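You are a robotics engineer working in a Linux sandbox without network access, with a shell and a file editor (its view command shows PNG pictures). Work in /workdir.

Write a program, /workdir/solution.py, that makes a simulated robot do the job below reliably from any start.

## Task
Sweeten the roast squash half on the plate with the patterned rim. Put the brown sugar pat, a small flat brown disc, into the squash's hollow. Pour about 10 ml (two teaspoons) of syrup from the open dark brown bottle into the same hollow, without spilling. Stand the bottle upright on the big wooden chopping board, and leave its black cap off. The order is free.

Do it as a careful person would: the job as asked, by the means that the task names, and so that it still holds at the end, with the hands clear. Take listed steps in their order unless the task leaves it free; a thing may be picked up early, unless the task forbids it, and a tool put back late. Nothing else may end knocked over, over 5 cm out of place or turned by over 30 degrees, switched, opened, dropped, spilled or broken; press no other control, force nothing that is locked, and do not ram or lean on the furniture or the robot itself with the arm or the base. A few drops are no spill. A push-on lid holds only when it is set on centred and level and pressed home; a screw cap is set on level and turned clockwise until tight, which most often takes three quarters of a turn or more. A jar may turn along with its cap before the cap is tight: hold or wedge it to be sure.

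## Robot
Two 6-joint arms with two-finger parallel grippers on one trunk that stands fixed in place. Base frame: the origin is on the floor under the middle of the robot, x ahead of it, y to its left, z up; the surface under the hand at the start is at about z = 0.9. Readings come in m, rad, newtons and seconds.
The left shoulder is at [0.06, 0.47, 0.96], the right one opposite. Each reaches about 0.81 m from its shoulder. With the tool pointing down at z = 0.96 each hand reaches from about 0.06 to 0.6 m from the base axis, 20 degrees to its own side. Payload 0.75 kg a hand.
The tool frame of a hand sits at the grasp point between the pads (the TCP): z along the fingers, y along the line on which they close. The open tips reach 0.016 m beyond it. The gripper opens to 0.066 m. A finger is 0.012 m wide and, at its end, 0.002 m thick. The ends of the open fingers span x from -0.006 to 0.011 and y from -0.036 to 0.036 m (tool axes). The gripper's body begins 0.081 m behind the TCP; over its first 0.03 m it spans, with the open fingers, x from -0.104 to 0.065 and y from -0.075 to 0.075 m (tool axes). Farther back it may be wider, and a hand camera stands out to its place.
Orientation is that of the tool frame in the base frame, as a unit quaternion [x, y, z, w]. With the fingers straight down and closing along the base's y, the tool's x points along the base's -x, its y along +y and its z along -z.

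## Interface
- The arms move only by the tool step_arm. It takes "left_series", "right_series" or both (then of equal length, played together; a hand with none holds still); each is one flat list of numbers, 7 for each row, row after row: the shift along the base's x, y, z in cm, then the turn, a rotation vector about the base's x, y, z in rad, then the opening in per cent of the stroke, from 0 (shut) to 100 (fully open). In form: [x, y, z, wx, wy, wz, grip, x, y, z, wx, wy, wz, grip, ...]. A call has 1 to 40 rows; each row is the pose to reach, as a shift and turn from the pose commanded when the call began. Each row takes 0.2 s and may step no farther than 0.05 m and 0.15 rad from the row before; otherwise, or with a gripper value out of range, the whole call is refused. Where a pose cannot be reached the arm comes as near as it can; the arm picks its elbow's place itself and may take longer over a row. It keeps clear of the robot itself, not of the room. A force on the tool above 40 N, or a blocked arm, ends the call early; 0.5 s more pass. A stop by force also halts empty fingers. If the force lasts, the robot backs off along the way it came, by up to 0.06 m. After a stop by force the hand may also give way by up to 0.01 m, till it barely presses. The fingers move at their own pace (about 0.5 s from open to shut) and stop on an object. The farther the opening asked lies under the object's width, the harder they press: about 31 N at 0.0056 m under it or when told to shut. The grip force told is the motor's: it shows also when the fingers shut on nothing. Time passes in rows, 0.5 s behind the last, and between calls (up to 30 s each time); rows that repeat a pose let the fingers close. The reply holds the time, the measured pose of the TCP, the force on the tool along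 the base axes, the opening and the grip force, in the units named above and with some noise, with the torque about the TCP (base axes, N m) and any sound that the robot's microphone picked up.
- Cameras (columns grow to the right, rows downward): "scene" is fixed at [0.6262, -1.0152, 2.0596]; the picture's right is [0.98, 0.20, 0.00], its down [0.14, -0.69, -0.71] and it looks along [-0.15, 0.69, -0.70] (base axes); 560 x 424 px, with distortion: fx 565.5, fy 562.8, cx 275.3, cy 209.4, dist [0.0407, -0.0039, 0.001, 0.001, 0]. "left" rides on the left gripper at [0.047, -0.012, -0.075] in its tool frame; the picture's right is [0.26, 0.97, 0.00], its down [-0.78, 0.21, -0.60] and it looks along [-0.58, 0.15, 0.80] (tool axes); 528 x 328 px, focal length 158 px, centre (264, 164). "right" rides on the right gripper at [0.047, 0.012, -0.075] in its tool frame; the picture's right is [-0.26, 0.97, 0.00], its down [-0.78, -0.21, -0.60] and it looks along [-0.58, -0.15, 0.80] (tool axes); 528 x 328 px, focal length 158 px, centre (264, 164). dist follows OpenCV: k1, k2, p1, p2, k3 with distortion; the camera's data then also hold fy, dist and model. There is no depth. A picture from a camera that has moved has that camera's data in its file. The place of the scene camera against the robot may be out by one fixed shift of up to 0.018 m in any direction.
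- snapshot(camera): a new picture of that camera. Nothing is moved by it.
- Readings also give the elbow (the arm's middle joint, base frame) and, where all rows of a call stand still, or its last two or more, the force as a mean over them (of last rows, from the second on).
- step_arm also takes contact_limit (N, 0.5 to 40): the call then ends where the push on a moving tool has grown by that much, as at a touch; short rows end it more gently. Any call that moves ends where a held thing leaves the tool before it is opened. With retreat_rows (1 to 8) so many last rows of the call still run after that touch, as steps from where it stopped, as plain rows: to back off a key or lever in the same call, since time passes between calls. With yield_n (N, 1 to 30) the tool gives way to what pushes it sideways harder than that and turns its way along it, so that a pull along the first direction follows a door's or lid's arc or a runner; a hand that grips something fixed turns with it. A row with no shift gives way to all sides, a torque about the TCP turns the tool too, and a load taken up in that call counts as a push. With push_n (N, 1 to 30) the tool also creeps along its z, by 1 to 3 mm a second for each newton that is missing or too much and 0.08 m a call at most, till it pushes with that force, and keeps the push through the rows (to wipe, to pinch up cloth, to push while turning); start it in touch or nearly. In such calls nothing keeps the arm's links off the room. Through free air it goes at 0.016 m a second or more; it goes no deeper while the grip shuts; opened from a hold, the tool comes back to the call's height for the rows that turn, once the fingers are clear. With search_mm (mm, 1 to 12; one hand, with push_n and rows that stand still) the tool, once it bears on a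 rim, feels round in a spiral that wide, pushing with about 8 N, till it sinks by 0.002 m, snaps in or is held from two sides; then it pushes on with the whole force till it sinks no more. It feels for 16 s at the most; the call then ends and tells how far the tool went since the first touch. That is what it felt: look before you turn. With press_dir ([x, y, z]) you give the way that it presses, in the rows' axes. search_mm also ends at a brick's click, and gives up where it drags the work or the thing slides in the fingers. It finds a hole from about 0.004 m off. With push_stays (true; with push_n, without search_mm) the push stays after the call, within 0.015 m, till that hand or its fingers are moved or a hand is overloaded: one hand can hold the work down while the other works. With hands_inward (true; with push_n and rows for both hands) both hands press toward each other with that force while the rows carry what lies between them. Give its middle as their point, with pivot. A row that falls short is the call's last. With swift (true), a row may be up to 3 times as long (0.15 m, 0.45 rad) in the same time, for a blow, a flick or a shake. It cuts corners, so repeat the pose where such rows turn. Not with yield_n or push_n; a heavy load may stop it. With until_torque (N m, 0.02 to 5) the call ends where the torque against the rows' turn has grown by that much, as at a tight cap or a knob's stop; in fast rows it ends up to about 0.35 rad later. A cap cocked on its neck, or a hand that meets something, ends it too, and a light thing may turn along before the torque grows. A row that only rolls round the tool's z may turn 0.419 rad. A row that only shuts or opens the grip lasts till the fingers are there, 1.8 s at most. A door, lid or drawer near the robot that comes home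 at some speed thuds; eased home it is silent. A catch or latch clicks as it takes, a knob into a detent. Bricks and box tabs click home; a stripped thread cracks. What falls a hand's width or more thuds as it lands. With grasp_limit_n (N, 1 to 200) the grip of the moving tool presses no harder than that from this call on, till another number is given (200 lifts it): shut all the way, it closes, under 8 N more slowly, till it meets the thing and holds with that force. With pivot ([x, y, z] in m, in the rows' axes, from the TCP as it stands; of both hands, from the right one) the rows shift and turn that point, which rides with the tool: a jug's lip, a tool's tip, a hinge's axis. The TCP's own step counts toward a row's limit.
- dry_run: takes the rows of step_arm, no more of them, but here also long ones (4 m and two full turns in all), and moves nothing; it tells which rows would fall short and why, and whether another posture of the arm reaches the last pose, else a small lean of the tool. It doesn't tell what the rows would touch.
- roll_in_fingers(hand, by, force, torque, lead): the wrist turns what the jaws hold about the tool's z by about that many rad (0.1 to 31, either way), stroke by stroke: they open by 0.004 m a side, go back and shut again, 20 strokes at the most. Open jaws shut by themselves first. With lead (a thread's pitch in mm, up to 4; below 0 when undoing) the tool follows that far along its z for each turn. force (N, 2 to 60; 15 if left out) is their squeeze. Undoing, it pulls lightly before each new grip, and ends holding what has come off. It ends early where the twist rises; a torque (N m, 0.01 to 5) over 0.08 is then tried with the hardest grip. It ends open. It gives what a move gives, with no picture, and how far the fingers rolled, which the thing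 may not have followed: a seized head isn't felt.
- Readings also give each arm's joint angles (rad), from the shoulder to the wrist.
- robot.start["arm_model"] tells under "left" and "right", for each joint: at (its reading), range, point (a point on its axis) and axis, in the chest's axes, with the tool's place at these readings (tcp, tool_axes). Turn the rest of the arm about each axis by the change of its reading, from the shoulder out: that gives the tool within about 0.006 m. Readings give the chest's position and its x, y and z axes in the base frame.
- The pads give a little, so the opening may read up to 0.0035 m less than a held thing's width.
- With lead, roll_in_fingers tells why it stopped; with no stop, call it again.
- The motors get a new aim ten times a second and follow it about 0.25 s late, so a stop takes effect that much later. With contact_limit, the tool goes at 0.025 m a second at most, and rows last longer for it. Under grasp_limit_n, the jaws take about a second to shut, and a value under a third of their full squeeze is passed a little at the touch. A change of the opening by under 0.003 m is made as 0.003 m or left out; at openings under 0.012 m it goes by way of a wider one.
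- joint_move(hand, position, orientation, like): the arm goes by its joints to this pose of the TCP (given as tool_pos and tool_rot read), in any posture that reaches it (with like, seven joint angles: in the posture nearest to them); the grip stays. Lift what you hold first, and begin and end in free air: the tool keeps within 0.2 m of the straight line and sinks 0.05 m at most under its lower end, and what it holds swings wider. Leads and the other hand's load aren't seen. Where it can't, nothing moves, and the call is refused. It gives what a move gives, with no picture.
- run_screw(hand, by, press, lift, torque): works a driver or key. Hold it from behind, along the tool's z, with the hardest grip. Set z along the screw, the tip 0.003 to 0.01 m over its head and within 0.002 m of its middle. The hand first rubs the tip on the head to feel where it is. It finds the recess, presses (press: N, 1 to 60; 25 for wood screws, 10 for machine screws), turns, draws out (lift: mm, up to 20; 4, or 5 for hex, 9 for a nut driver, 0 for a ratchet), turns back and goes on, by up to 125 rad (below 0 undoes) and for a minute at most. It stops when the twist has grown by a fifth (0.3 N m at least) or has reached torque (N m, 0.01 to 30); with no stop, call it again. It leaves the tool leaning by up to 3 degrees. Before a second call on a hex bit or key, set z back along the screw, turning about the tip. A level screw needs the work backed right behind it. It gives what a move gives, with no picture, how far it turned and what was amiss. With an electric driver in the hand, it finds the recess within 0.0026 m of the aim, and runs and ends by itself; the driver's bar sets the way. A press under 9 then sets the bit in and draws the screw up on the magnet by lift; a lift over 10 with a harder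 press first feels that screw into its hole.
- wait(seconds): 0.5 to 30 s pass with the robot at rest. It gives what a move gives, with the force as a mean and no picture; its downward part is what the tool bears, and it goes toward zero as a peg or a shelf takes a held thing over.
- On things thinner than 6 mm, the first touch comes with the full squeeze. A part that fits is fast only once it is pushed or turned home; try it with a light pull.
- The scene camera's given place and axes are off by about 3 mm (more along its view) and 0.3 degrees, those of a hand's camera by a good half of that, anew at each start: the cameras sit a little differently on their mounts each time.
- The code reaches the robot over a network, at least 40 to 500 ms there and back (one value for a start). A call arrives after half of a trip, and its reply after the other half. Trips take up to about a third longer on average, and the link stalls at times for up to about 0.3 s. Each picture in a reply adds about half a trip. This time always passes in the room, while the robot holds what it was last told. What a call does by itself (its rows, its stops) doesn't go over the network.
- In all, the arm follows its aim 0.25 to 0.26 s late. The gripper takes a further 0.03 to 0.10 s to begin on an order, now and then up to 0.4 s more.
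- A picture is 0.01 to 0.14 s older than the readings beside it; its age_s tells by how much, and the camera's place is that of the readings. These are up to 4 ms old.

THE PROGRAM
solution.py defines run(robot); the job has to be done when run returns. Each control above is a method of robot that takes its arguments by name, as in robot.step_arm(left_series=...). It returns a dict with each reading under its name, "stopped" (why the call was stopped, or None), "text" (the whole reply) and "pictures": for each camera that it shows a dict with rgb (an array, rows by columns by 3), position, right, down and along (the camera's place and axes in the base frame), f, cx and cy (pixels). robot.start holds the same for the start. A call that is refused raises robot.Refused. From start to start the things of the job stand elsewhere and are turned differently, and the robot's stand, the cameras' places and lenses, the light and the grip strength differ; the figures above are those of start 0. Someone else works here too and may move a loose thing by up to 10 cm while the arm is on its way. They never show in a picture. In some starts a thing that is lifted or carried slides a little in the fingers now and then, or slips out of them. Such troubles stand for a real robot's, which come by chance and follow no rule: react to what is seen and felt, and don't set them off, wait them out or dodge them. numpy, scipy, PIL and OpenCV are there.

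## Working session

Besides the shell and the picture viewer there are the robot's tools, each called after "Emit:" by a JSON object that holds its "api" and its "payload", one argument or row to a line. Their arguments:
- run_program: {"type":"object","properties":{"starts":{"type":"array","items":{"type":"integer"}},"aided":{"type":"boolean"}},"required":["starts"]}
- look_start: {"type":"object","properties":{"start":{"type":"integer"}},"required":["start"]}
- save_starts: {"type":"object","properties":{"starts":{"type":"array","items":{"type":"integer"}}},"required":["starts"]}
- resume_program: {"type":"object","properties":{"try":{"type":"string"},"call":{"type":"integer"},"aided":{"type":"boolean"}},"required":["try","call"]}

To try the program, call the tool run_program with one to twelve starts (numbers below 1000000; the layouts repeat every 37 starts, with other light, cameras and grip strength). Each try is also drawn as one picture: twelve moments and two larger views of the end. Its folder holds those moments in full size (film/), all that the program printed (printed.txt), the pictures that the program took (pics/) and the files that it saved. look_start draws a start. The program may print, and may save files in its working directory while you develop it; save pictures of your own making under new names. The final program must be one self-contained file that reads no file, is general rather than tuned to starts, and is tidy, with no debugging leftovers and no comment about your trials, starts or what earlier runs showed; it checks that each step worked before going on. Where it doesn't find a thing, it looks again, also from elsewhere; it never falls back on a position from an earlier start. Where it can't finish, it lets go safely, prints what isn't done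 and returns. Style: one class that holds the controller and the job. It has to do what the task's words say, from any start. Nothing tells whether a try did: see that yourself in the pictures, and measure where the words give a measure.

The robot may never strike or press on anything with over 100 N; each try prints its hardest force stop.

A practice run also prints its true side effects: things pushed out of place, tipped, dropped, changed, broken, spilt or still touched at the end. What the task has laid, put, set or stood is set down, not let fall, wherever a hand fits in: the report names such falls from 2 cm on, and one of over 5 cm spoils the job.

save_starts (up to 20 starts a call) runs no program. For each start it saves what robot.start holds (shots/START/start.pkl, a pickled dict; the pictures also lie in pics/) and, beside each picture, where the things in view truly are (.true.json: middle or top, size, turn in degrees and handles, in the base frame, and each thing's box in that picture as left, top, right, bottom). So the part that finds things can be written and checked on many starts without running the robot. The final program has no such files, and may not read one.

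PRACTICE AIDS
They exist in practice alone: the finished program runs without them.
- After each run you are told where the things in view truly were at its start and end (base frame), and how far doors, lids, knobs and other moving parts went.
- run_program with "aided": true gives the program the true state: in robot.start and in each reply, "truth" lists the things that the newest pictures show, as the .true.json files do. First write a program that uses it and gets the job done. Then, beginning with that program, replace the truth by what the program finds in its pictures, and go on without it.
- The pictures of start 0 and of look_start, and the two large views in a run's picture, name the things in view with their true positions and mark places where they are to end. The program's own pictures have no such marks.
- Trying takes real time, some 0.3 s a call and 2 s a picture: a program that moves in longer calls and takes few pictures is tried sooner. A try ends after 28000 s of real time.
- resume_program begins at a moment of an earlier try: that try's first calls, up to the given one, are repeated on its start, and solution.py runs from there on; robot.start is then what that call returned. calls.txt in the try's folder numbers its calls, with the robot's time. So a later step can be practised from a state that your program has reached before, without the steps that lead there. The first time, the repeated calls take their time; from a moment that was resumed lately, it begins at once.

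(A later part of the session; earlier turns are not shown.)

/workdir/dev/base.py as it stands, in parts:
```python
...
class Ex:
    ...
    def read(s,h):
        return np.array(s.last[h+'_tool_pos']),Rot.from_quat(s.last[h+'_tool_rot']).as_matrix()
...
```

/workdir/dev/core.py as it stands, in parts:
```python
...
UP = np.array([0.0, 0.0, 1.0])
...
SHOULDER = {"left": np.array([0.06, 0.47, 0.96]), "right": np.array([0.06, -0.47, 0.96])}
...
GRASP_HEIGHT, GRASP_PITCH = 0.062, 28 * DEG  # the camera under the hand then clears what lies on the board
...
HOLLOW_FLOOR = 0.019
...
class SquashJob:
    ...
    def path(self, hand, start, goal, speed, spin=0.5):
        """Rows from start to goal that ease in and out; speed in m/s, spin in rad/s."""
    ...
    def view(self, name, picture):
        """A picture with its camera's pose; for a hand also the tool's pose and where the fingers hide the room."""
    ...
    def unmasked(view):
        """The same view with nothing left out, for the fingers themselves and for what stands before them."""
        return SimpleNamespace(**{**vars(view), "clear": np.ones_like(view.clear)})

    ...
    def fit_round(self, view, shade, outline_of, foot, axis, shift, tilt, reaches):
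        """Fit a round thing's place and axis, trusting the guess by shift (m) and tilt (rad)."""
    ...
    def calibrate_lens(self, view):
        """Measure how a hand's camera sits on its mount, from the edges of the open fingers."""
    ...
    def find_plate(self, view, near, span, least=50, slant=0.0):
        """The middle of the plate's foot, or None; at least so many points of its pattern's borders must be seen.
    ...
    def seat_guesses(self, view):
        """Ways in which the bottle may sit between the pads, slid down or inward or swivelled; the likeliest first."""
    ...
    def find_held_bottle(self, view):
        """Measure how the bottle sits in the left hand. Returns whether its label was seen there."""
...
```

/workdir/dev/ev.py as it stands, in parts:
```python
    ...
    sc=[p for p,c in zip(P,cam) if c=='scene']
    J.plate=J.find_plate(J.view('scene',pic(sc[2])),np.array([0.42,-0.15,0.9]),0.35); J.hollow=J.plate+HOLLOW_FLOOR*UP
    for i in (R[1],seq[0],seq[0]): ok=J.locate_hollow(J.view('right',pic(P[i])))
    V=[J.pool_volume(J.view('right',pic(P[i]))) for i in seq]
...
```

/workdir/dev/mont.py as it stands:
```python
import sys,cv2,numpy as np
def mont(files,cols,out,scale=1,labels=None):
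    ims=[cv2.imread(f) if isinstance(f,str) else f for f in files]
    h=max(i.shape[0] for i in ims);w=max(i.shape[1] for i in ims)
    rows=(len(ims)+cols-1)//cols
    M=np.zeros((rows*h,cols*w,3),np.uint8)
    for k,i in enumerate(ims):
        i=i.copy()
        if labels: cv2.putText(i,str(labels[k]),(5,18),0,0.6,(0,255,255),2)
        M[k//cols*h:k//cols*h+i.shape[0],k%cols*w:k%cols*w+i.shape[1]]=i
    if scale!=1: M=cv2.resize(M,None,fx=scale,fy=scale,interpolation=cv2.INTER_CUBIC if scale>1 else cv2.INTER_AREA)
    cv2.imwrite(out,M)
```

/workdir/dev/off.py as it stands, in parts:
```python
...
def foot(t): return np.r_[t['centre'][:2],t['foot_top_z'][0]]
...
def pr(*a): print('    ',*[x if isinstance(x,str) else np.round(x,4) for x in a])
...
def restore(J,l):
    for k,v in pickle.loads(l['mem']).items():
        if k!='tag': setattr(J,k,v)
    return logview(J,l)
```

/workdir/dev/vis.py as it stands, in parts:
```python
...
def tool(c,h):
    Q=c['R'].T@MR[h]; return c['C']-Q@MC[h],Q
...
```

View /workdir/dev/m1.png

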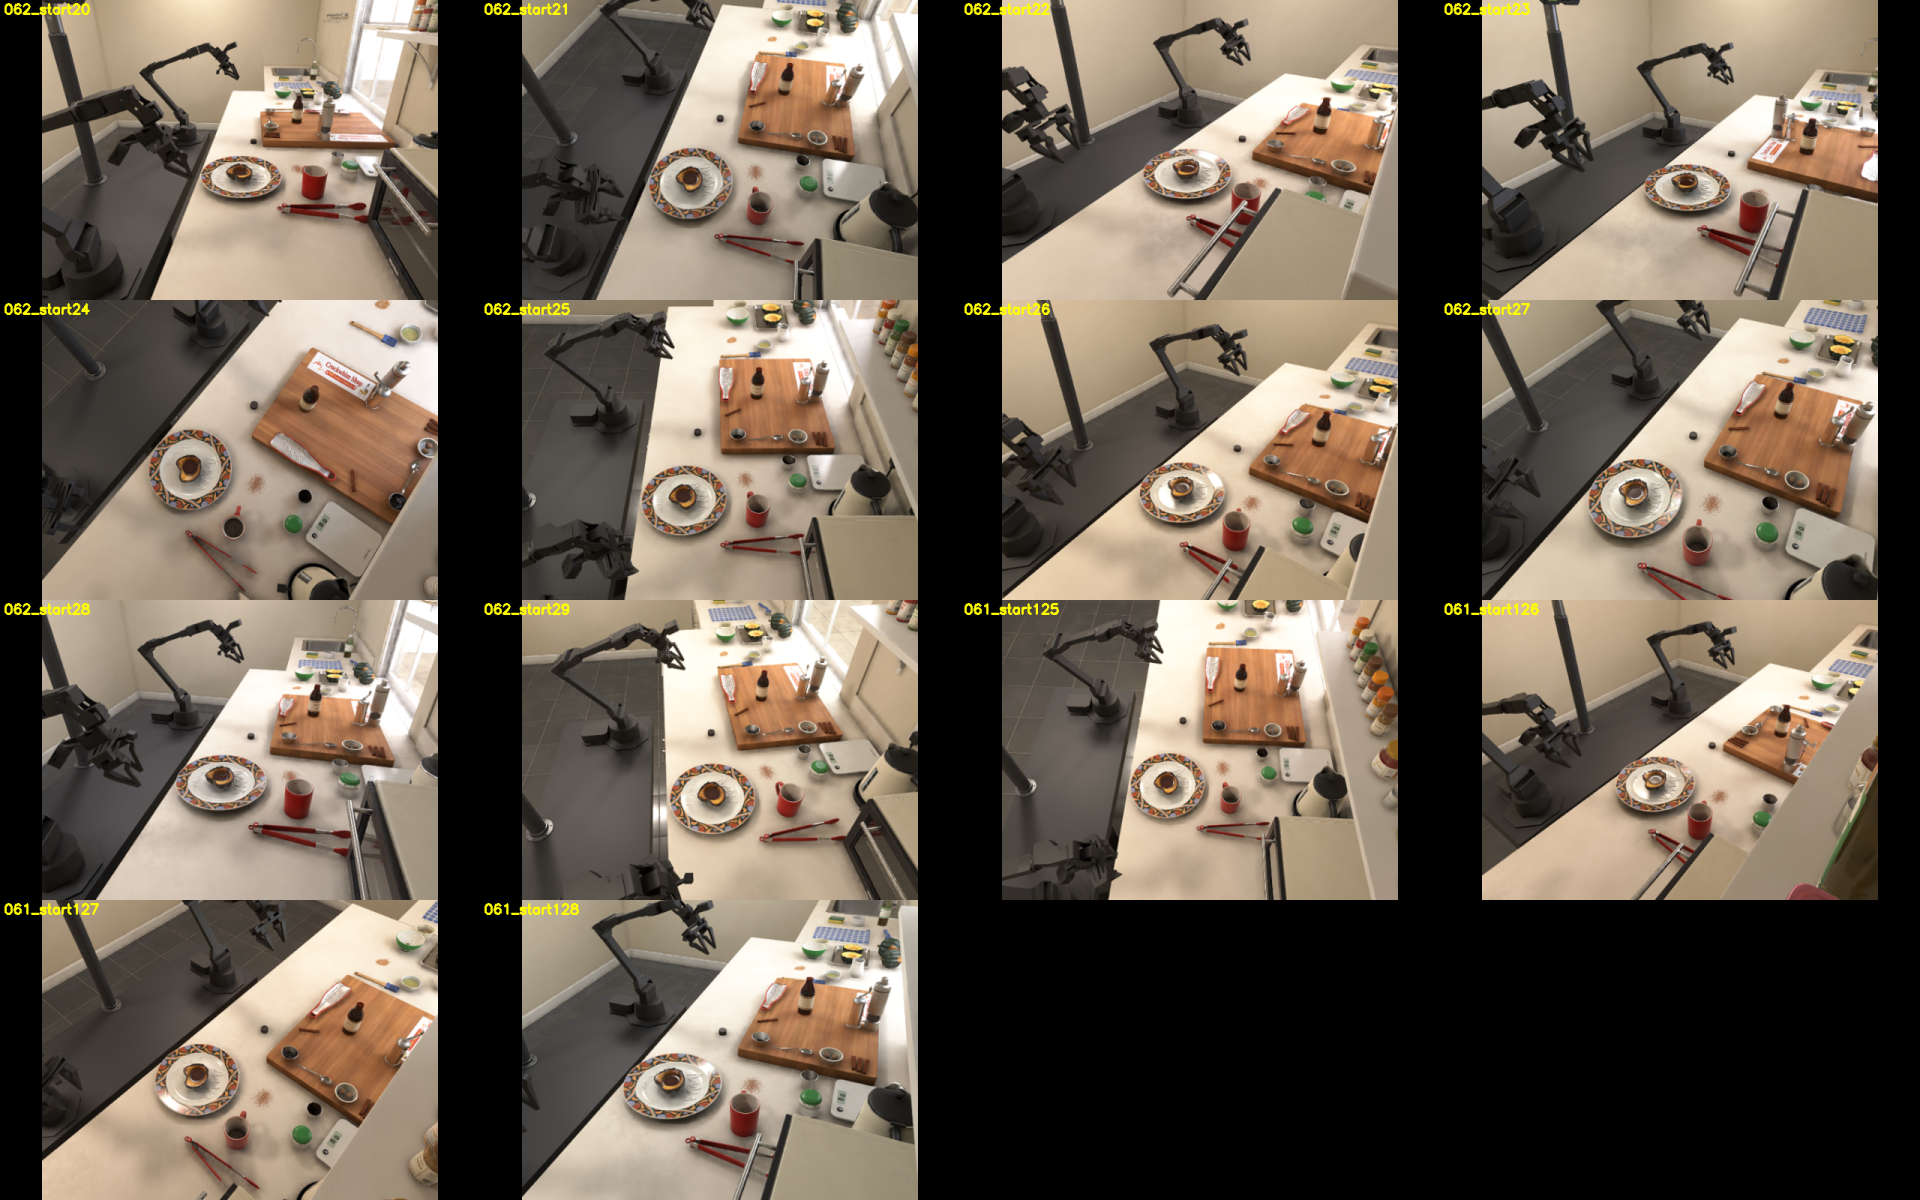

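View /workdir/dev/m2.png

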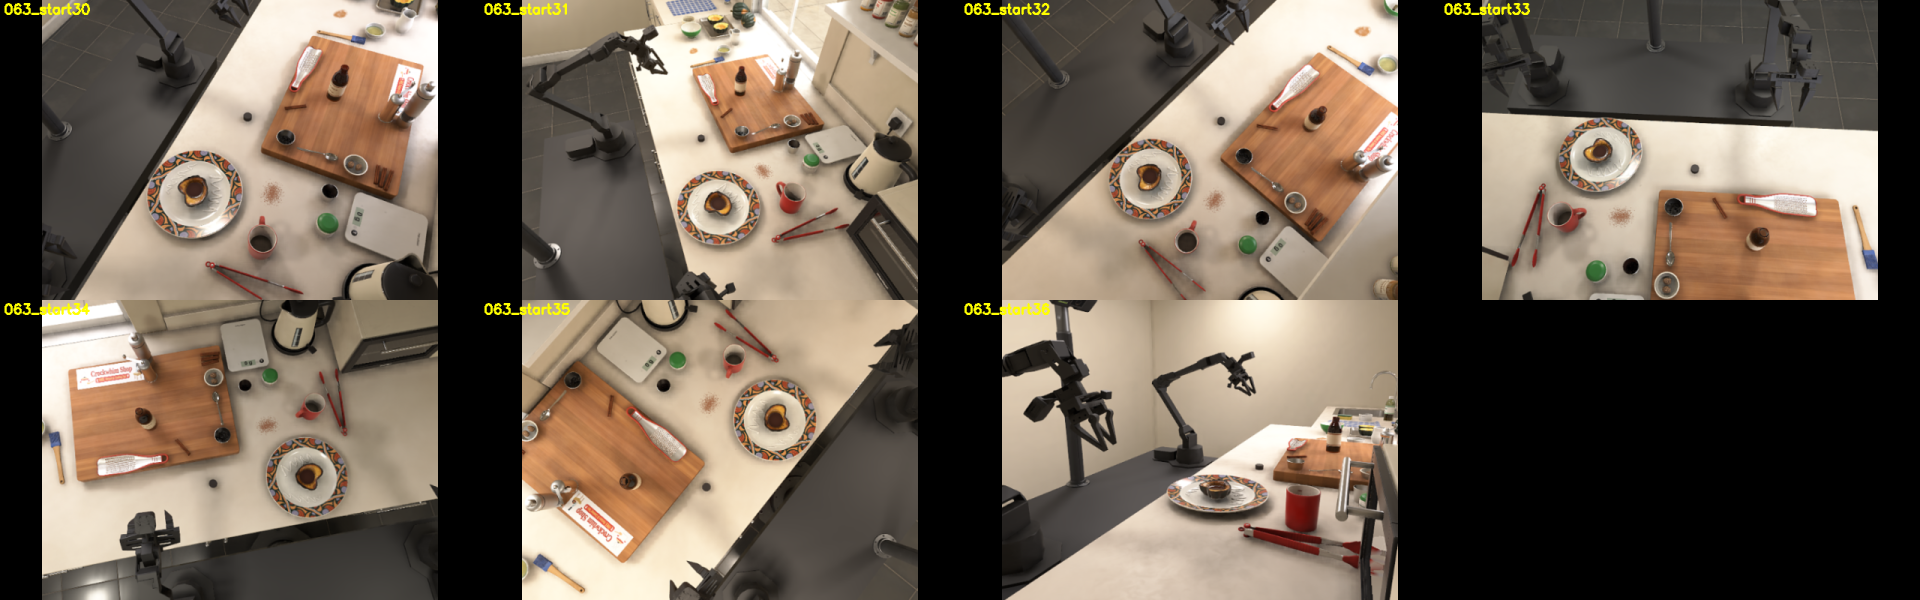

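View /workdir/dev/m3.png

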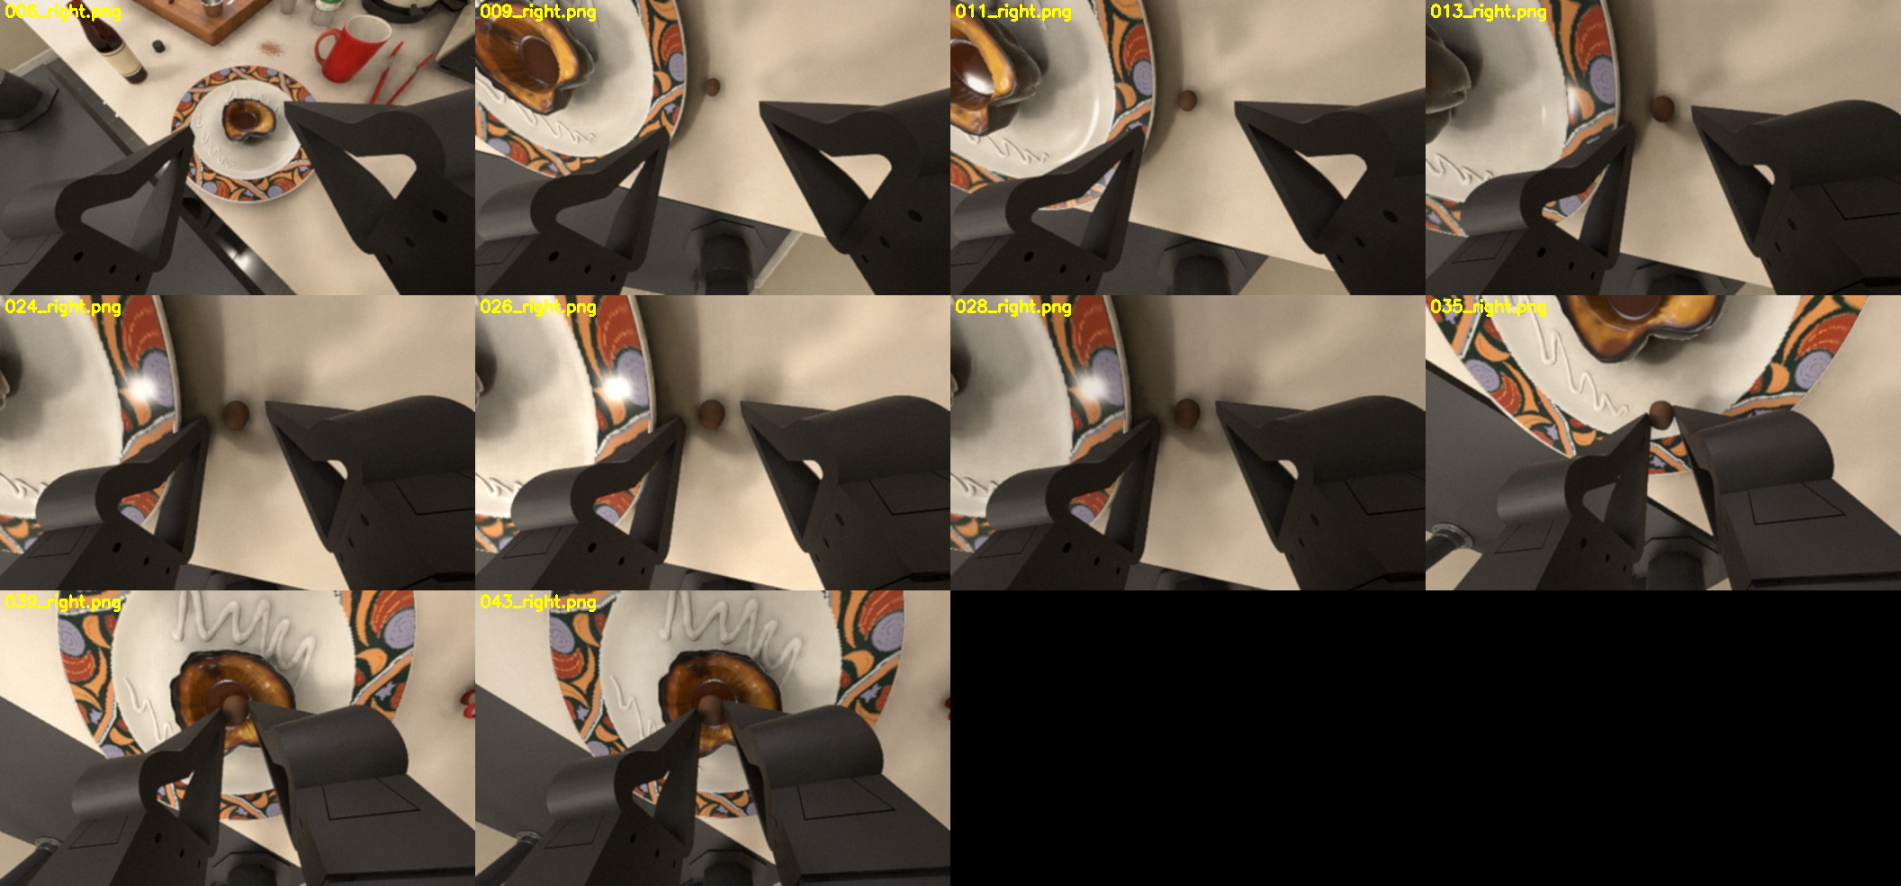

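View /workdir/dev/m0.png

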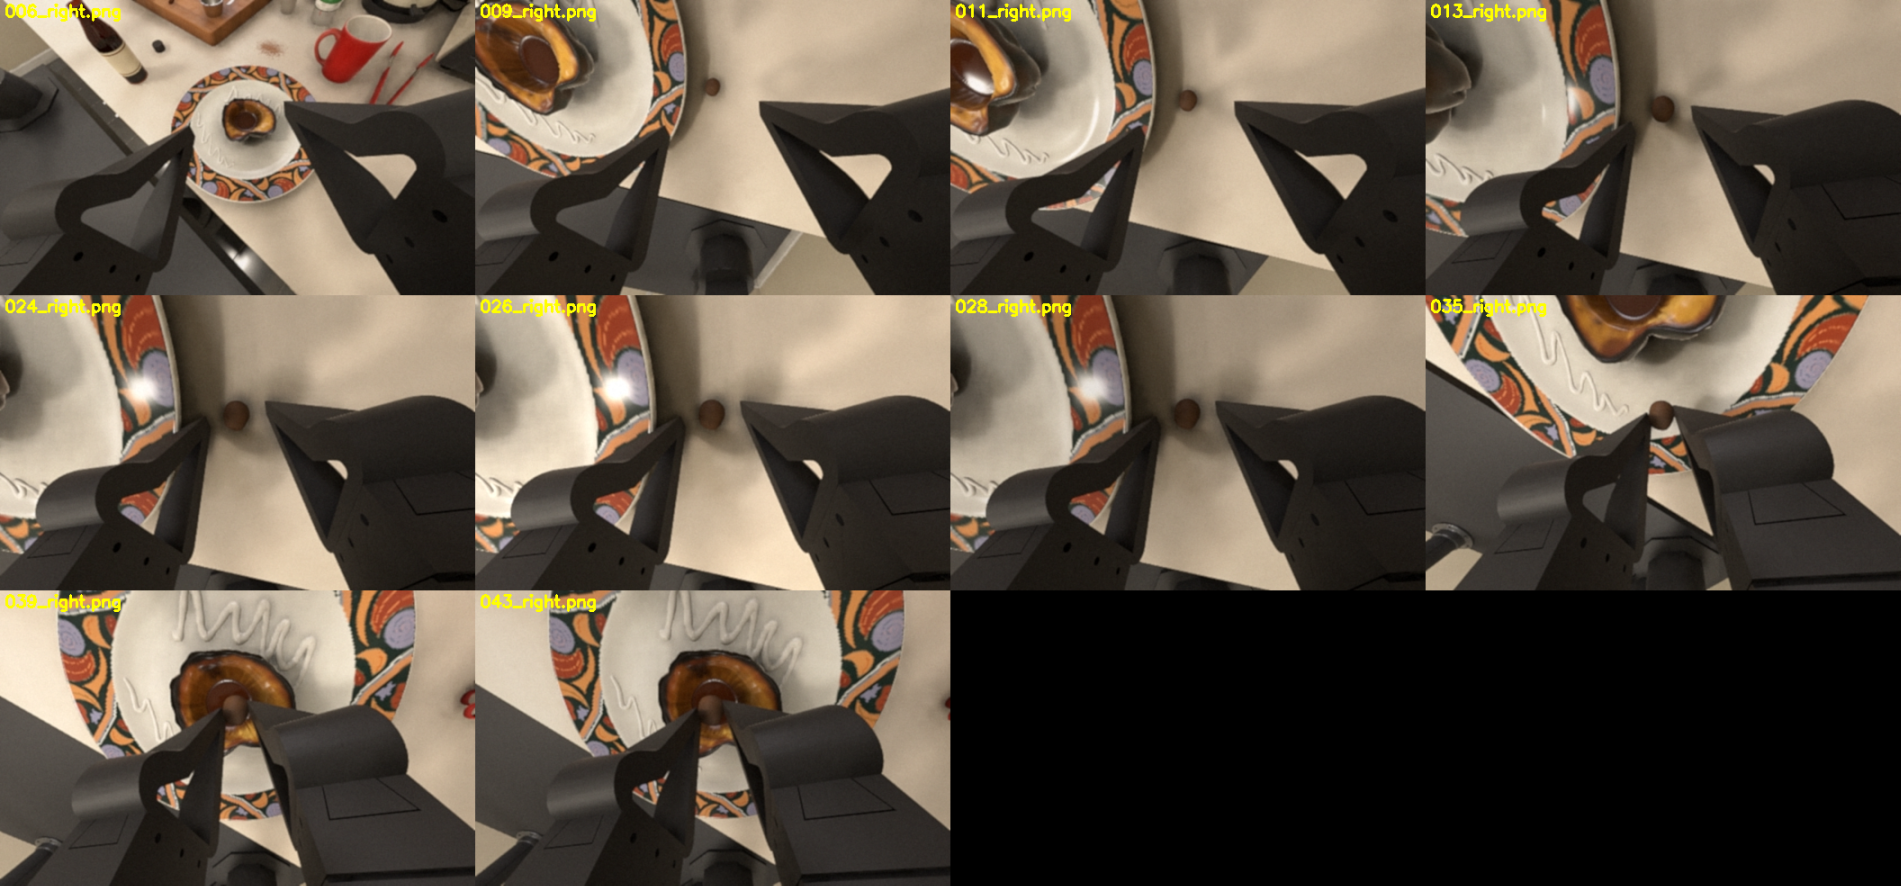

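```bash
cd /workdir && python3 - <<'EOF'
s=open('dev/ev.py').read()
s=s.replace("0.35); J.hollow=J.plate+HOLLOW_FLOOR*UP\n","""0.35)
    if J.plate is None:
        J.plate=J.find_plate(J.view('right',pic(P[R[1]])),np.array([0.42,-0.15,0.9]),0.35); print('  no plate in the scene picture; hand camera at',pos(R[1]),'finds',J.plate); R=R[1:]
    J.hollow=J.plate+HOLLOW_FLOOR*UP
""")
open('dev/ev.py','w').write(s)
EOF
python3 dev/ev.py 063 && cp dev/m0.png dev/m1.png; cat > dev/hh.py <<'EOF'
from off import *
import glob
def pic(p):
    x=json.load(open(p[:-4]+'.json')); x['rgb']=cv2.imread(p)[...,::-1].copy(); return x
for d in sorted(glob.glob(f'runs/{sys.argv[1]}_start*'),key=lambda d:int(d.split('start')[1])):
    P=sorted(glob.glob(d+'/pics/*_left.png'))
    J=SquashJob.__new__(SquashJob); J.state={'left_gripper_width':0.066}
    J.lens_shift={h:np.zeros(3) for h in SHOULDER}; J.lean={h:np.zeros(3) for h in SHOULDER}
    J.calibrate_lens(J.view('left',pic(P[0]))); J.state={'left_gripper_width':0.054}
    a=np.array([-np.cos(GRASP_PITCH),0,-np.sin(GRASP_PITCH)]); J.held=SimpleNamespace(foot=-GRASP_HEIGHT*a,axis=a)
    H=[]
    for p in P[6:-1]:
        H.append(str(round(-1000*J.held.foot@J.held.axis)) if J.find_held_bottle(J.view('left',pic(p))) else '-')
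    print(d[5:],' '.join(H))
EOF
python3 dev/hh.py '06[123]'; python3 - <<'EOF'
import sys; sys.path.insert(0,'dev')
from off import *
import glob
P=sorted(glob.glob('runs/063_start32/pics/*_left.png')); Q=P[6:10]+P[15:17]+P[-8:-2]
mont([cv2.imread(p) for p in Q],4,'dev/m0.png',labels=[os.path.basename(p) for p in Q],scale=0.8)
EOF
```

```text
063_start30 '' True dry 4.2 ml: 2.6 4.6 6.3 8.9 8.7
063_start31 '' True dry 3.7 ml: 1.3 3.5 5.2 8.1 9.1 8.6
063_start32 '' True dry 3.5 ml: 0.8 2.5 4.4 6.8 7.2 11.0 11.1
063_start33 '' True dry 3.9 ml: 2.3 4.3 6.3 8.2 10.2 10.2
063_start34 '' True dry 3.7 ml: 2.3 3.9 6.0 8.1 9.8 9.9
063_start35 '' True dry 3.7 ml: 1.2 3.0 5.3 7.1 9.5 9.5
  no plate in the scene picture; hand camera at [ 0.3691 -0.3892  1.2702] finds [ 0.41034341 -0.0479779   0.90117787]
063_start36 '' True dry 3.6 ml: 1.3 3.3 5.1 7.3 9.8 9.9
062_start20 62 62 62 62 62 62 62 62 62 62 62 62 62 62 62 62 62 62 62 62 62 62
062_start21 62 62 62 62 62 62 62 62 62 62 62 62 62 62 62 62 62 62 62 62 62 62 62 62 62
062_start22 61 62 62 62 62 62 62 62 62 62 62 62 62 63 63 63 63 63 63 63 63 63 64 65
062_start23 62 59 - 99 99 97 99 99 99 103 101 100 100 100 100 100 100 100 100 98 99 100 101
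062_start24 61 62 62 62 62 62 62 62 63 63 63 63 63 63 63 63 63 63 63 63 63 63
062_start25 60 61 61 61 61 61 61 61 61 61 61 61 61 61 61 61 61 61 61 61 61 61 61
062_start26 60 61 61 61 61 61 61 61 61 61 61 61 61 61 61 61 61 61 61 61 61 61 61 61 61
062_start27 60 61 61 61 61 61 61 61 61 61 61 61 61 61 61 61 61 61 61 61 61 61
062_start28 62 61 62 69 69 69 69 69 69 69 69 69 69 69 69 69 69 69 69 69 69 69 72 75 79
062_start29 62 62 62 63 63 63 63 63 63 63 63 63 63 63 63 63 63 62 63 63 63 63 63 63
063_start30 62 61 62 62 62 62 62 62 62 62 62 62 62 62 62 62 62 62 62 62 62 62 62 62
063_start31 62 62 62 62 62 62 62 62 62 62 62 62 62 62 62 62 62 62 62 62 62 62 62
063_start32 60 109 110 - - - - 62 61 61 62 62 62 62 62 63 63 63 63 63 63 63 63 63 63 63 63 63 63 69 69
063_start33 61 61 61 62 63 63 63 63 63 63 63 63 64 64 68 68 68 68 68 68 68 68 68 69 72
063_start34 66 62 62 64 64 64 64 64 64 64 64 64 65 65 65 65 64 64 64 64 64 64 68 68
063_start35 - 62 62 63 63 63 63 63 63 63 63 63 63 63 63 63 63 63 63 63 63 63 63 63 63 63
063_start36 61 61 61 61 61 61 61 61 61 61 61 61 61 61 61 61 61 61 61 61 61 61 61
061_start125 62 62 62 62 62 62 62 62 62 62 62 62 62 62 62 62 62 62 62 62 62 62 62 62
061_start126 62 62 61 61 64 64 64 64 64 64 64 64 64 64 64 64 64 64 64 64 64 64 64 69 68
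061_start127 62 62 62 62 62 62 62 62 62 62 62 62 62 62 62 62 62 62 62 62 62 62 62
061_start128 61 62 64 64 65 65 65 65 65 65 67 68 68 68 68 68 68 68 68 68 68 68 68 68
```

View /workdir/dev/m1.png

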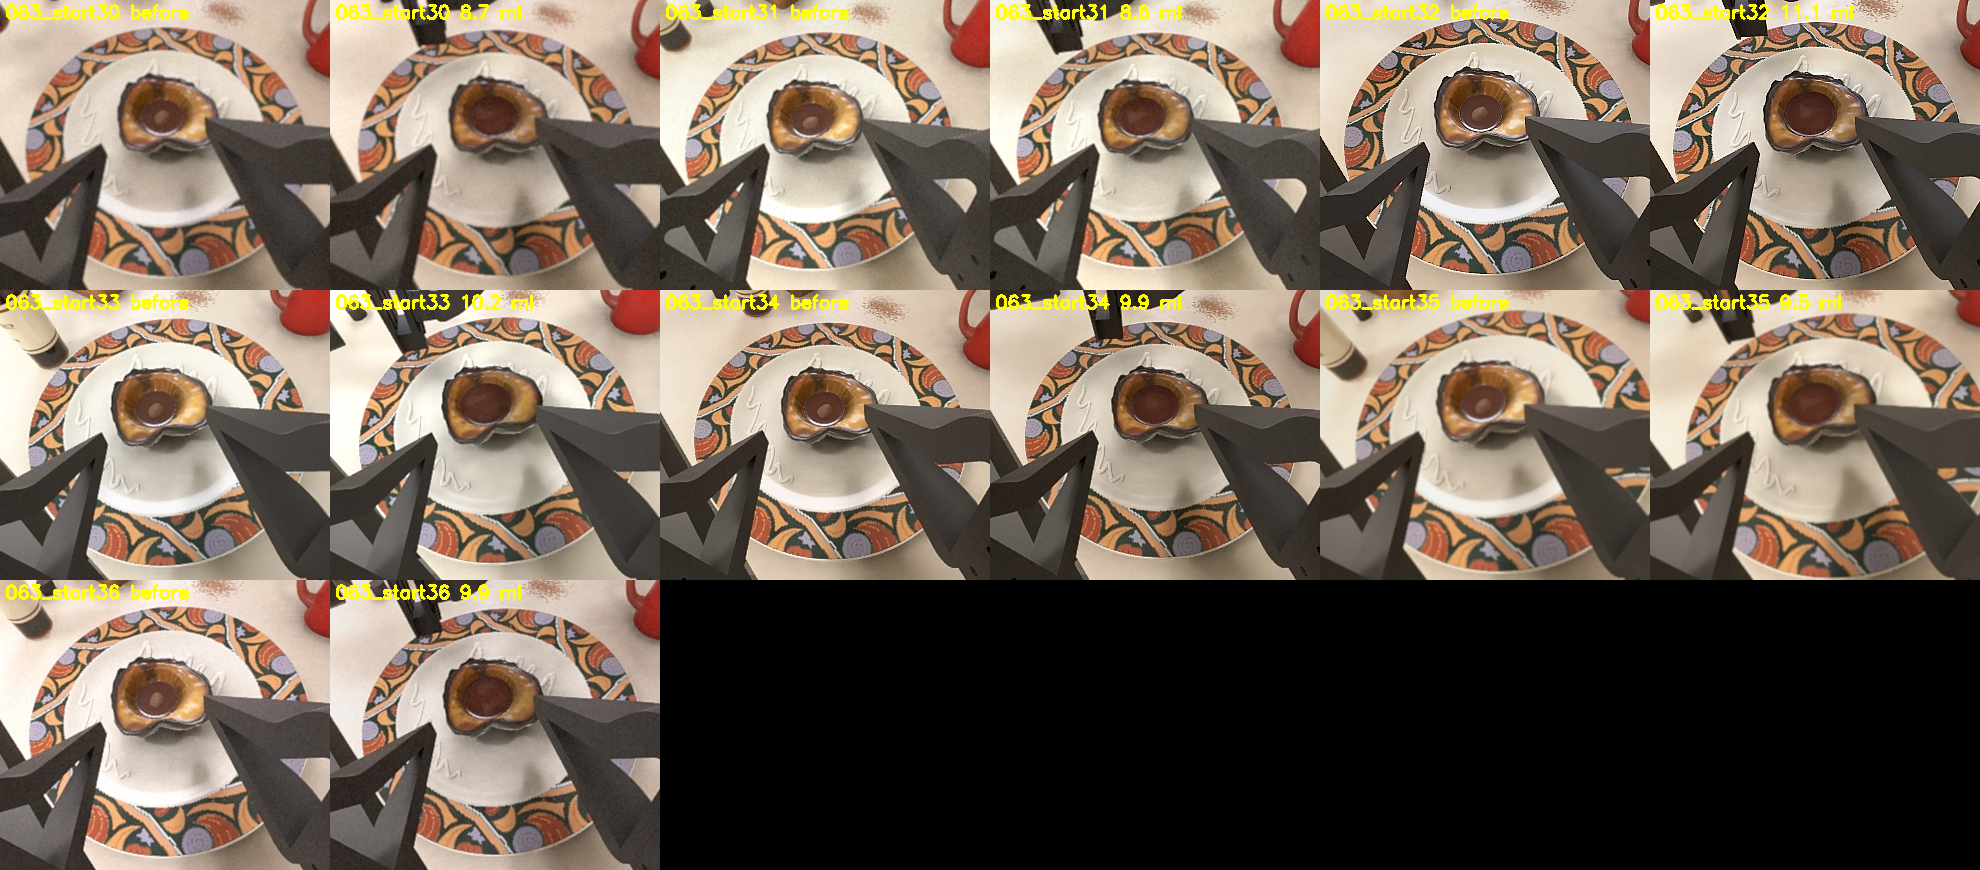

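View /workdir/dev/m0.png

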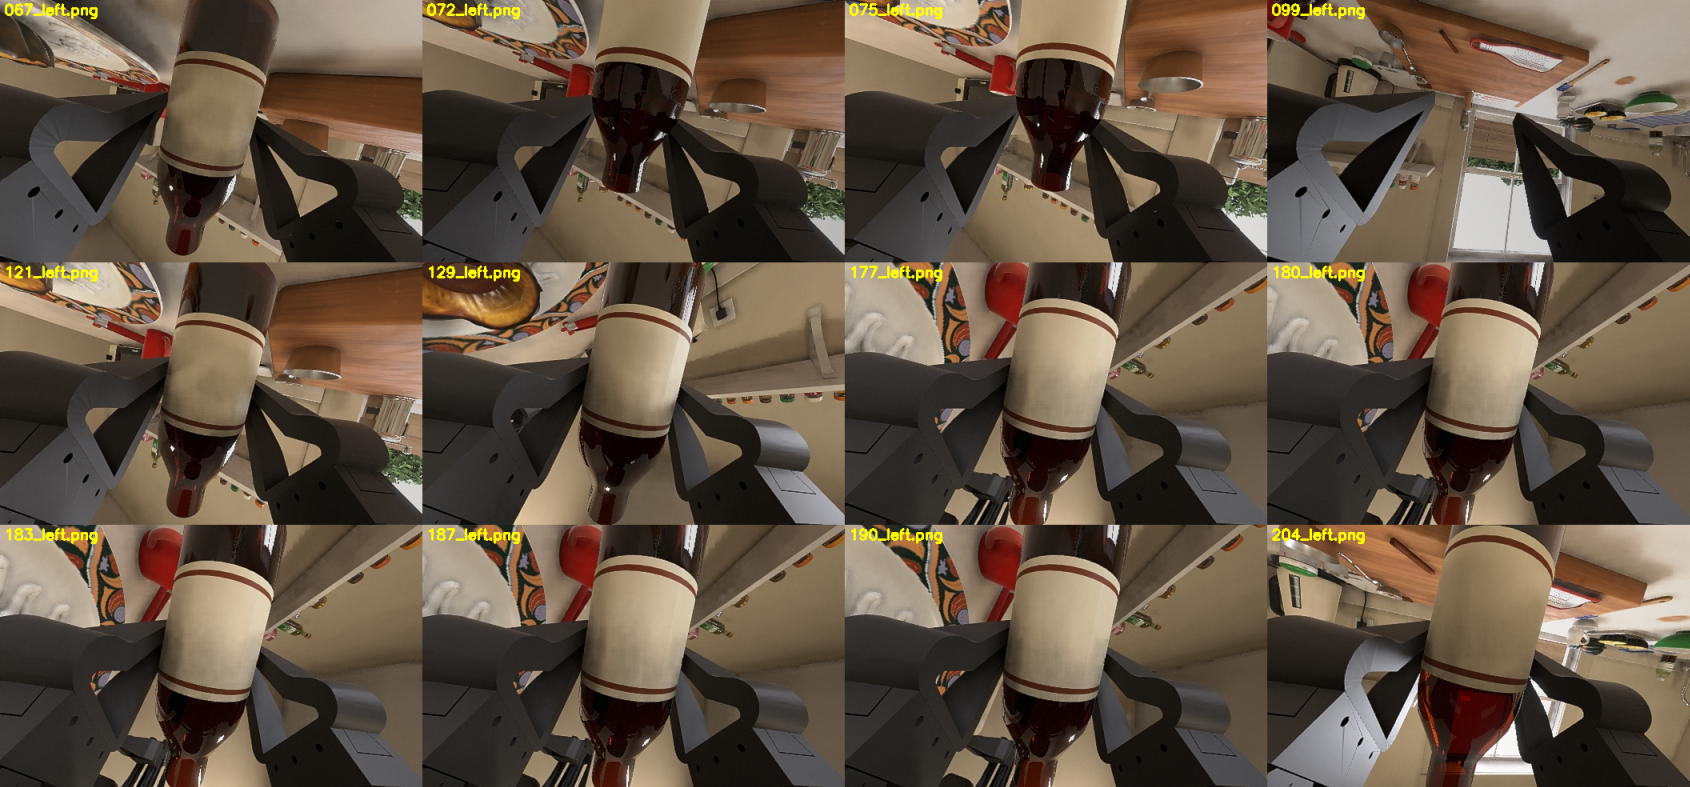

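```bash
cd /workdir && cat > dev/t2.py <<'EOF'
from off import *
import glob
def pic(p):
    x=json.load(open(p[:-4]+'.json')); x['rgb']=cv2.imread(p)[...,::-1].copy(); return x
P=sorted(glob.glob('runs/062_start23/pics/*_left.png'))
J=SquashJob.__new__(SquashJob); J.state={'left_gripper_width':0.066}
J.lens_shift={h:np.zeros(3) for h in SHOULDER}; J.lean={h:np.zeros(3) for h in SHOULDER}
J.calibrate_lens(J.view('left',pic(P[0]))); J.state={'left_gripper_width':0.054}
J.note=lambda *a: pr(*a)
a=np.array([-np.cos(GRASP_PITCH),0,-np.sin(GRASP_PITCH)])
for p in P[7:12]:
    J.held=SimpleNamespace(foot=-GRASP_HEIGHT*a,axis=a)
    print(os.path.basename(p),J.find_held_bottle(J.view('left',pic(p))))
Q=P[7:11]+P[-4:-2]
mont([cv2.imread(p) for p in Q],3,'dev/m0.png',labels=[os.path.basename(p) for p in Q],scale=1.1)
EOF
python3 dev/t2.py
```

```text
     held 0.7562 121 [ 0.0528 -0.0001  0.0254] [-0.8746  0.0029 -0.4847]
077_left.png True
     held 0.4062 65 [0.0474 0.0002 0.0203] [-0.905   0.0042 -0.4252]
081_left.png False
     held 0.7156 78 [0.0906 0.0016 0.0414] [-0.8562 -0.0159 -0.5163]
088_left.png True
     held 0.7339 80 [0.0889 0.0016 0.0421] [-0.8406 -0.0184 -0.5413]
091_left.png True
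     held 0.7117 79 [0.0882 0.0016 0.0424] [-0.8349 -0.0197 -0.55  ]
095_left.png True
```

View /workdir/dev/m0.png

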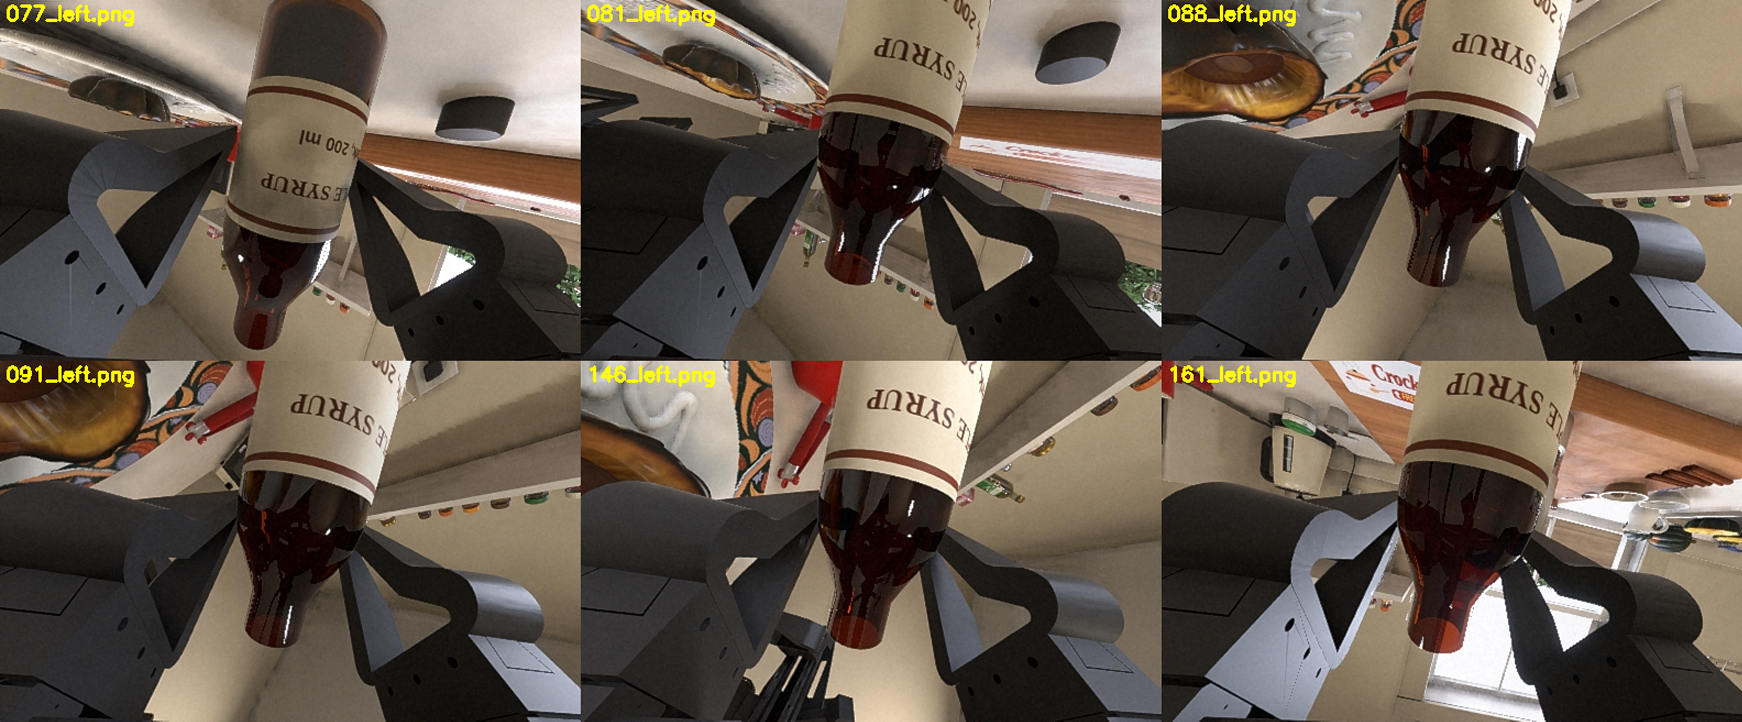

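```bash
cd /workdir && cat > dev/hs0.py <<'EOF'
"""Collect held-bottle pictures: the lift checks, all failed fits and all slid ones."""
from off import *
import glob,re
D=[]
def pic(p):
    x=json.load(open(p[:-4]+'.json')); x['rgb']=cv2.imread(p)[...,::-1].copy(); return x
a=np.array([-np.cos(GRASP_PITCH),0,-np.sin(GRASP_PITCH)])
for d in sorted(glob.glob('runs/05[0-9]_start*')+glob.glob('runs/060_start*')):
    if not os.path.exists(d+'/log.pkl'): continue
    L=pickle.load(open(d+'/log.pkl','rb')); prev=''; k=0
    for l in L:
        if l['tag'].endswith('check_bottle') and 0.04<l['last']['left_gripper_width']<0.06:
            J=SquashJob.__new__(SquashJob); v=restore(J,l); ok=J.find_held_bottle(v); h=-J.held.foot@J.held.axis; k+=1
            if prev.endswith('take_bottle') or not ok or (h>0.078 and k%6==0):
                D.append(dict(name=d[5:]+':'+re.match(r'\d+',l['tag']).group(0),pic=l['pic'],w=l['last']['left_gripper_width'],shift=J.lens_shift['left'],ok=ok,h=h,held=J.held))
        prev=l['tag']
for d,ids in (('runs/062_start23',(8,9,10,16,22,-2)),('runs/063_start32',(7,8))):
    P=sorted(glob.glob(d+'/pics/*_left.png'))
    J=SquashJob.__new__(SquashJob); J.state={'left_gripper_width':0.066}
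    J.lens_shift={h:np.zeros(3) for h in SHOULDER}; J.lean={h:np.zeros(3) for h in SHOULDER}
    J.calibrate_lens(J.view('left',pic(P[0]))); J.state={'left_gripper_width':0.054}
    for i in ids:
        J.held=SimpleNamespace(foot=-GRASP_HEIGHT*a,axis=a); ok=J.find_held_bottle(J.view('left',pic(P[i])))
        D.append(dict(name=d[5:]+f':{i}',pic=pic(P[i]),w=0.054,shift=J.lens_shift['left'],ok=ok,h=-J.held.foot@J.held.axis,held=J.held))
pickle.dump(D,open('dev/held.pkl','wb'))
print(len(D),'slid',sum(x['h']>0.078 for x in D),'failed',[x['name'] for x in D if not x['ok']])
F=[x for x in D if not x['ok']][:15]
mont([np.ascontiguousarray(np.asarray(x['pic']['rgb'],np.uint8)[...,::-1]) for x in F],5,'dev/m0.png',labels=[x['name'] for x in F],scale=0.7)
EOF
time python3 dev/hs0.py
```

```text
87 slid 19 failed ['062_start23:8', '063_start32:8']
real	6m58.591s
user	6m15.950s
sys	0m9.394s
```

View /workdir/dev/m0.png

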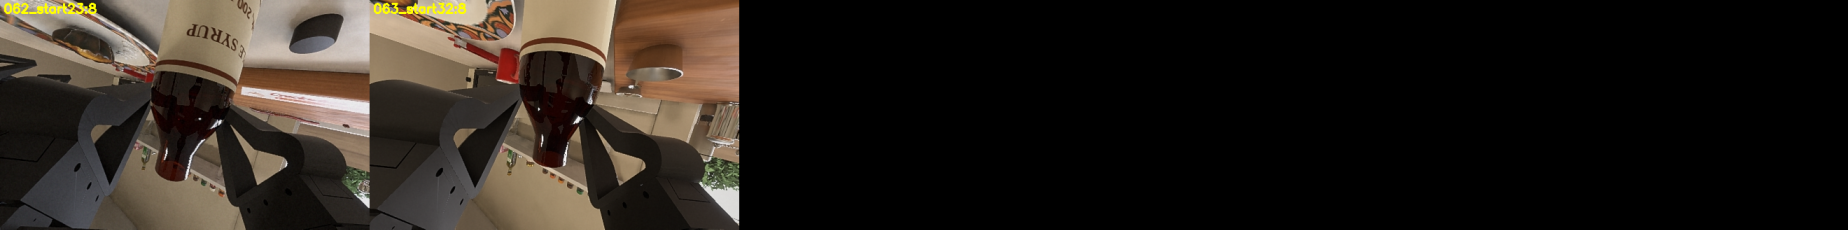

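```bash
cd /workdir && cat > dev/hs1.py <<'EOF'
from off import *
D=pickle.load(open('dev/held.pkl','rb'))
def mk(x):
    J=SquashJob.__new__(SquashJob); J.state={'left_gripper_width':x['w']}
    J.lens_shift={'left':x['shift']}; J.lean={'left':np.zeros(3)}
    a=np.array([-np.cos(GRASP_PITCH),0,-np.sin(GRASP_PITCH)]); J.held=SimpleNamespace(foot=-GRASP_HEIGHT*a,axis=a)
    return J,J.view('left',x['pic'])
if __name__=='__main__':
  for x in D:
    if x['ok']: continue
    J,v=mk(x); v=J.unmasked(v); print(x['name'])
    for foot,axis in J.seat_guesses(v):
        f=J.fit_round(v,v.rgb[...,1],J.label_outline,foot,axis,0.003,0.05,(7,5,3,2,2))
        t=lambda p:v.tool.T@(p-v.tcp)
        print('   guess h %.0f ang %.0f -> h %.0f ang %.0f share %.2f hits %d'%(-1000*t(foot)@(v.tool.T@axis),np.degrees(np.arcsin(-(v.tool.T@axis)[2])),-1000*t(f.foot)@(v.tool.T@f.axis),np.degrees(np.arcsin(-(v.tool.T@f.axis)[2])),f.share,f.hits))
EOF
python3 dev/hs1.py
```

```text
062_start23:8
   guess h 47 ang 32 -> h 48 ang 29 share 0.39 hits 62
   guess h 52 ang 24 -> h 52 ang 25 share 0.41 hits 65
   guess h 48 ang 28 -> h 49 ang 29 share 0.40 hits 64
   guess h 44 ang 44 -> h 45 ang 42 share 0.31 hits 49
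   guess h 61 ang 16 -> h 61 ang 17 share 0.34 hits 54
   guess h 60 ang 20 -> h 59 ang 22 share 0.35 hits 56
   guess h 45 ang 40 -> h 46 ang 39 share 0.28 hits 45
   guess h 45 ang 36 -> h 47 ang 31 share 0.39 hits 63
   guess h 44 ang 48 -> h 44 ang 47 share 0.25 hits 40
   guess h 56 ang 12 -> h 56 ang 15 share 0.29 hits 47
   guess h 56 ang 52 -> h 56 ang 50 share 0.23 hits 37
063_start32:8
   guess h 71 ang 52 -> h 71 ang 50 share 0.21 hits 34
   guess h 71 ang 32 -> h 71 ang 32 share 0.26 hits 41
   guess h 72 ang 48 -> h 72 ang 48 share 0.20 hits 32
   guess h 68 ang 28 -> h 68 ang 28 share 0.38 hits 60
   guess h 63 ang 36 -> h 64 ang 35 share 0.22 hits 35
   guess h 65 ang 44 -> h 65 ang 44 share 0.21 hits 34
   guess h 68 ang 40 -> h 68 ang 39 share 0.23 hits 36
   guess h 69 ang 16 -> h 69 ang 15 share 0.29 hits 46
   guess h 76 ang 12 -> h 75 ang 14 share 0.27 hits 43
   guess h 30 ang 20 -> h 31 ang 19 share 0.19 hits 30
   guess h 65 ang 24 -> h 66 ang 25 share 0.26 hits 42
```

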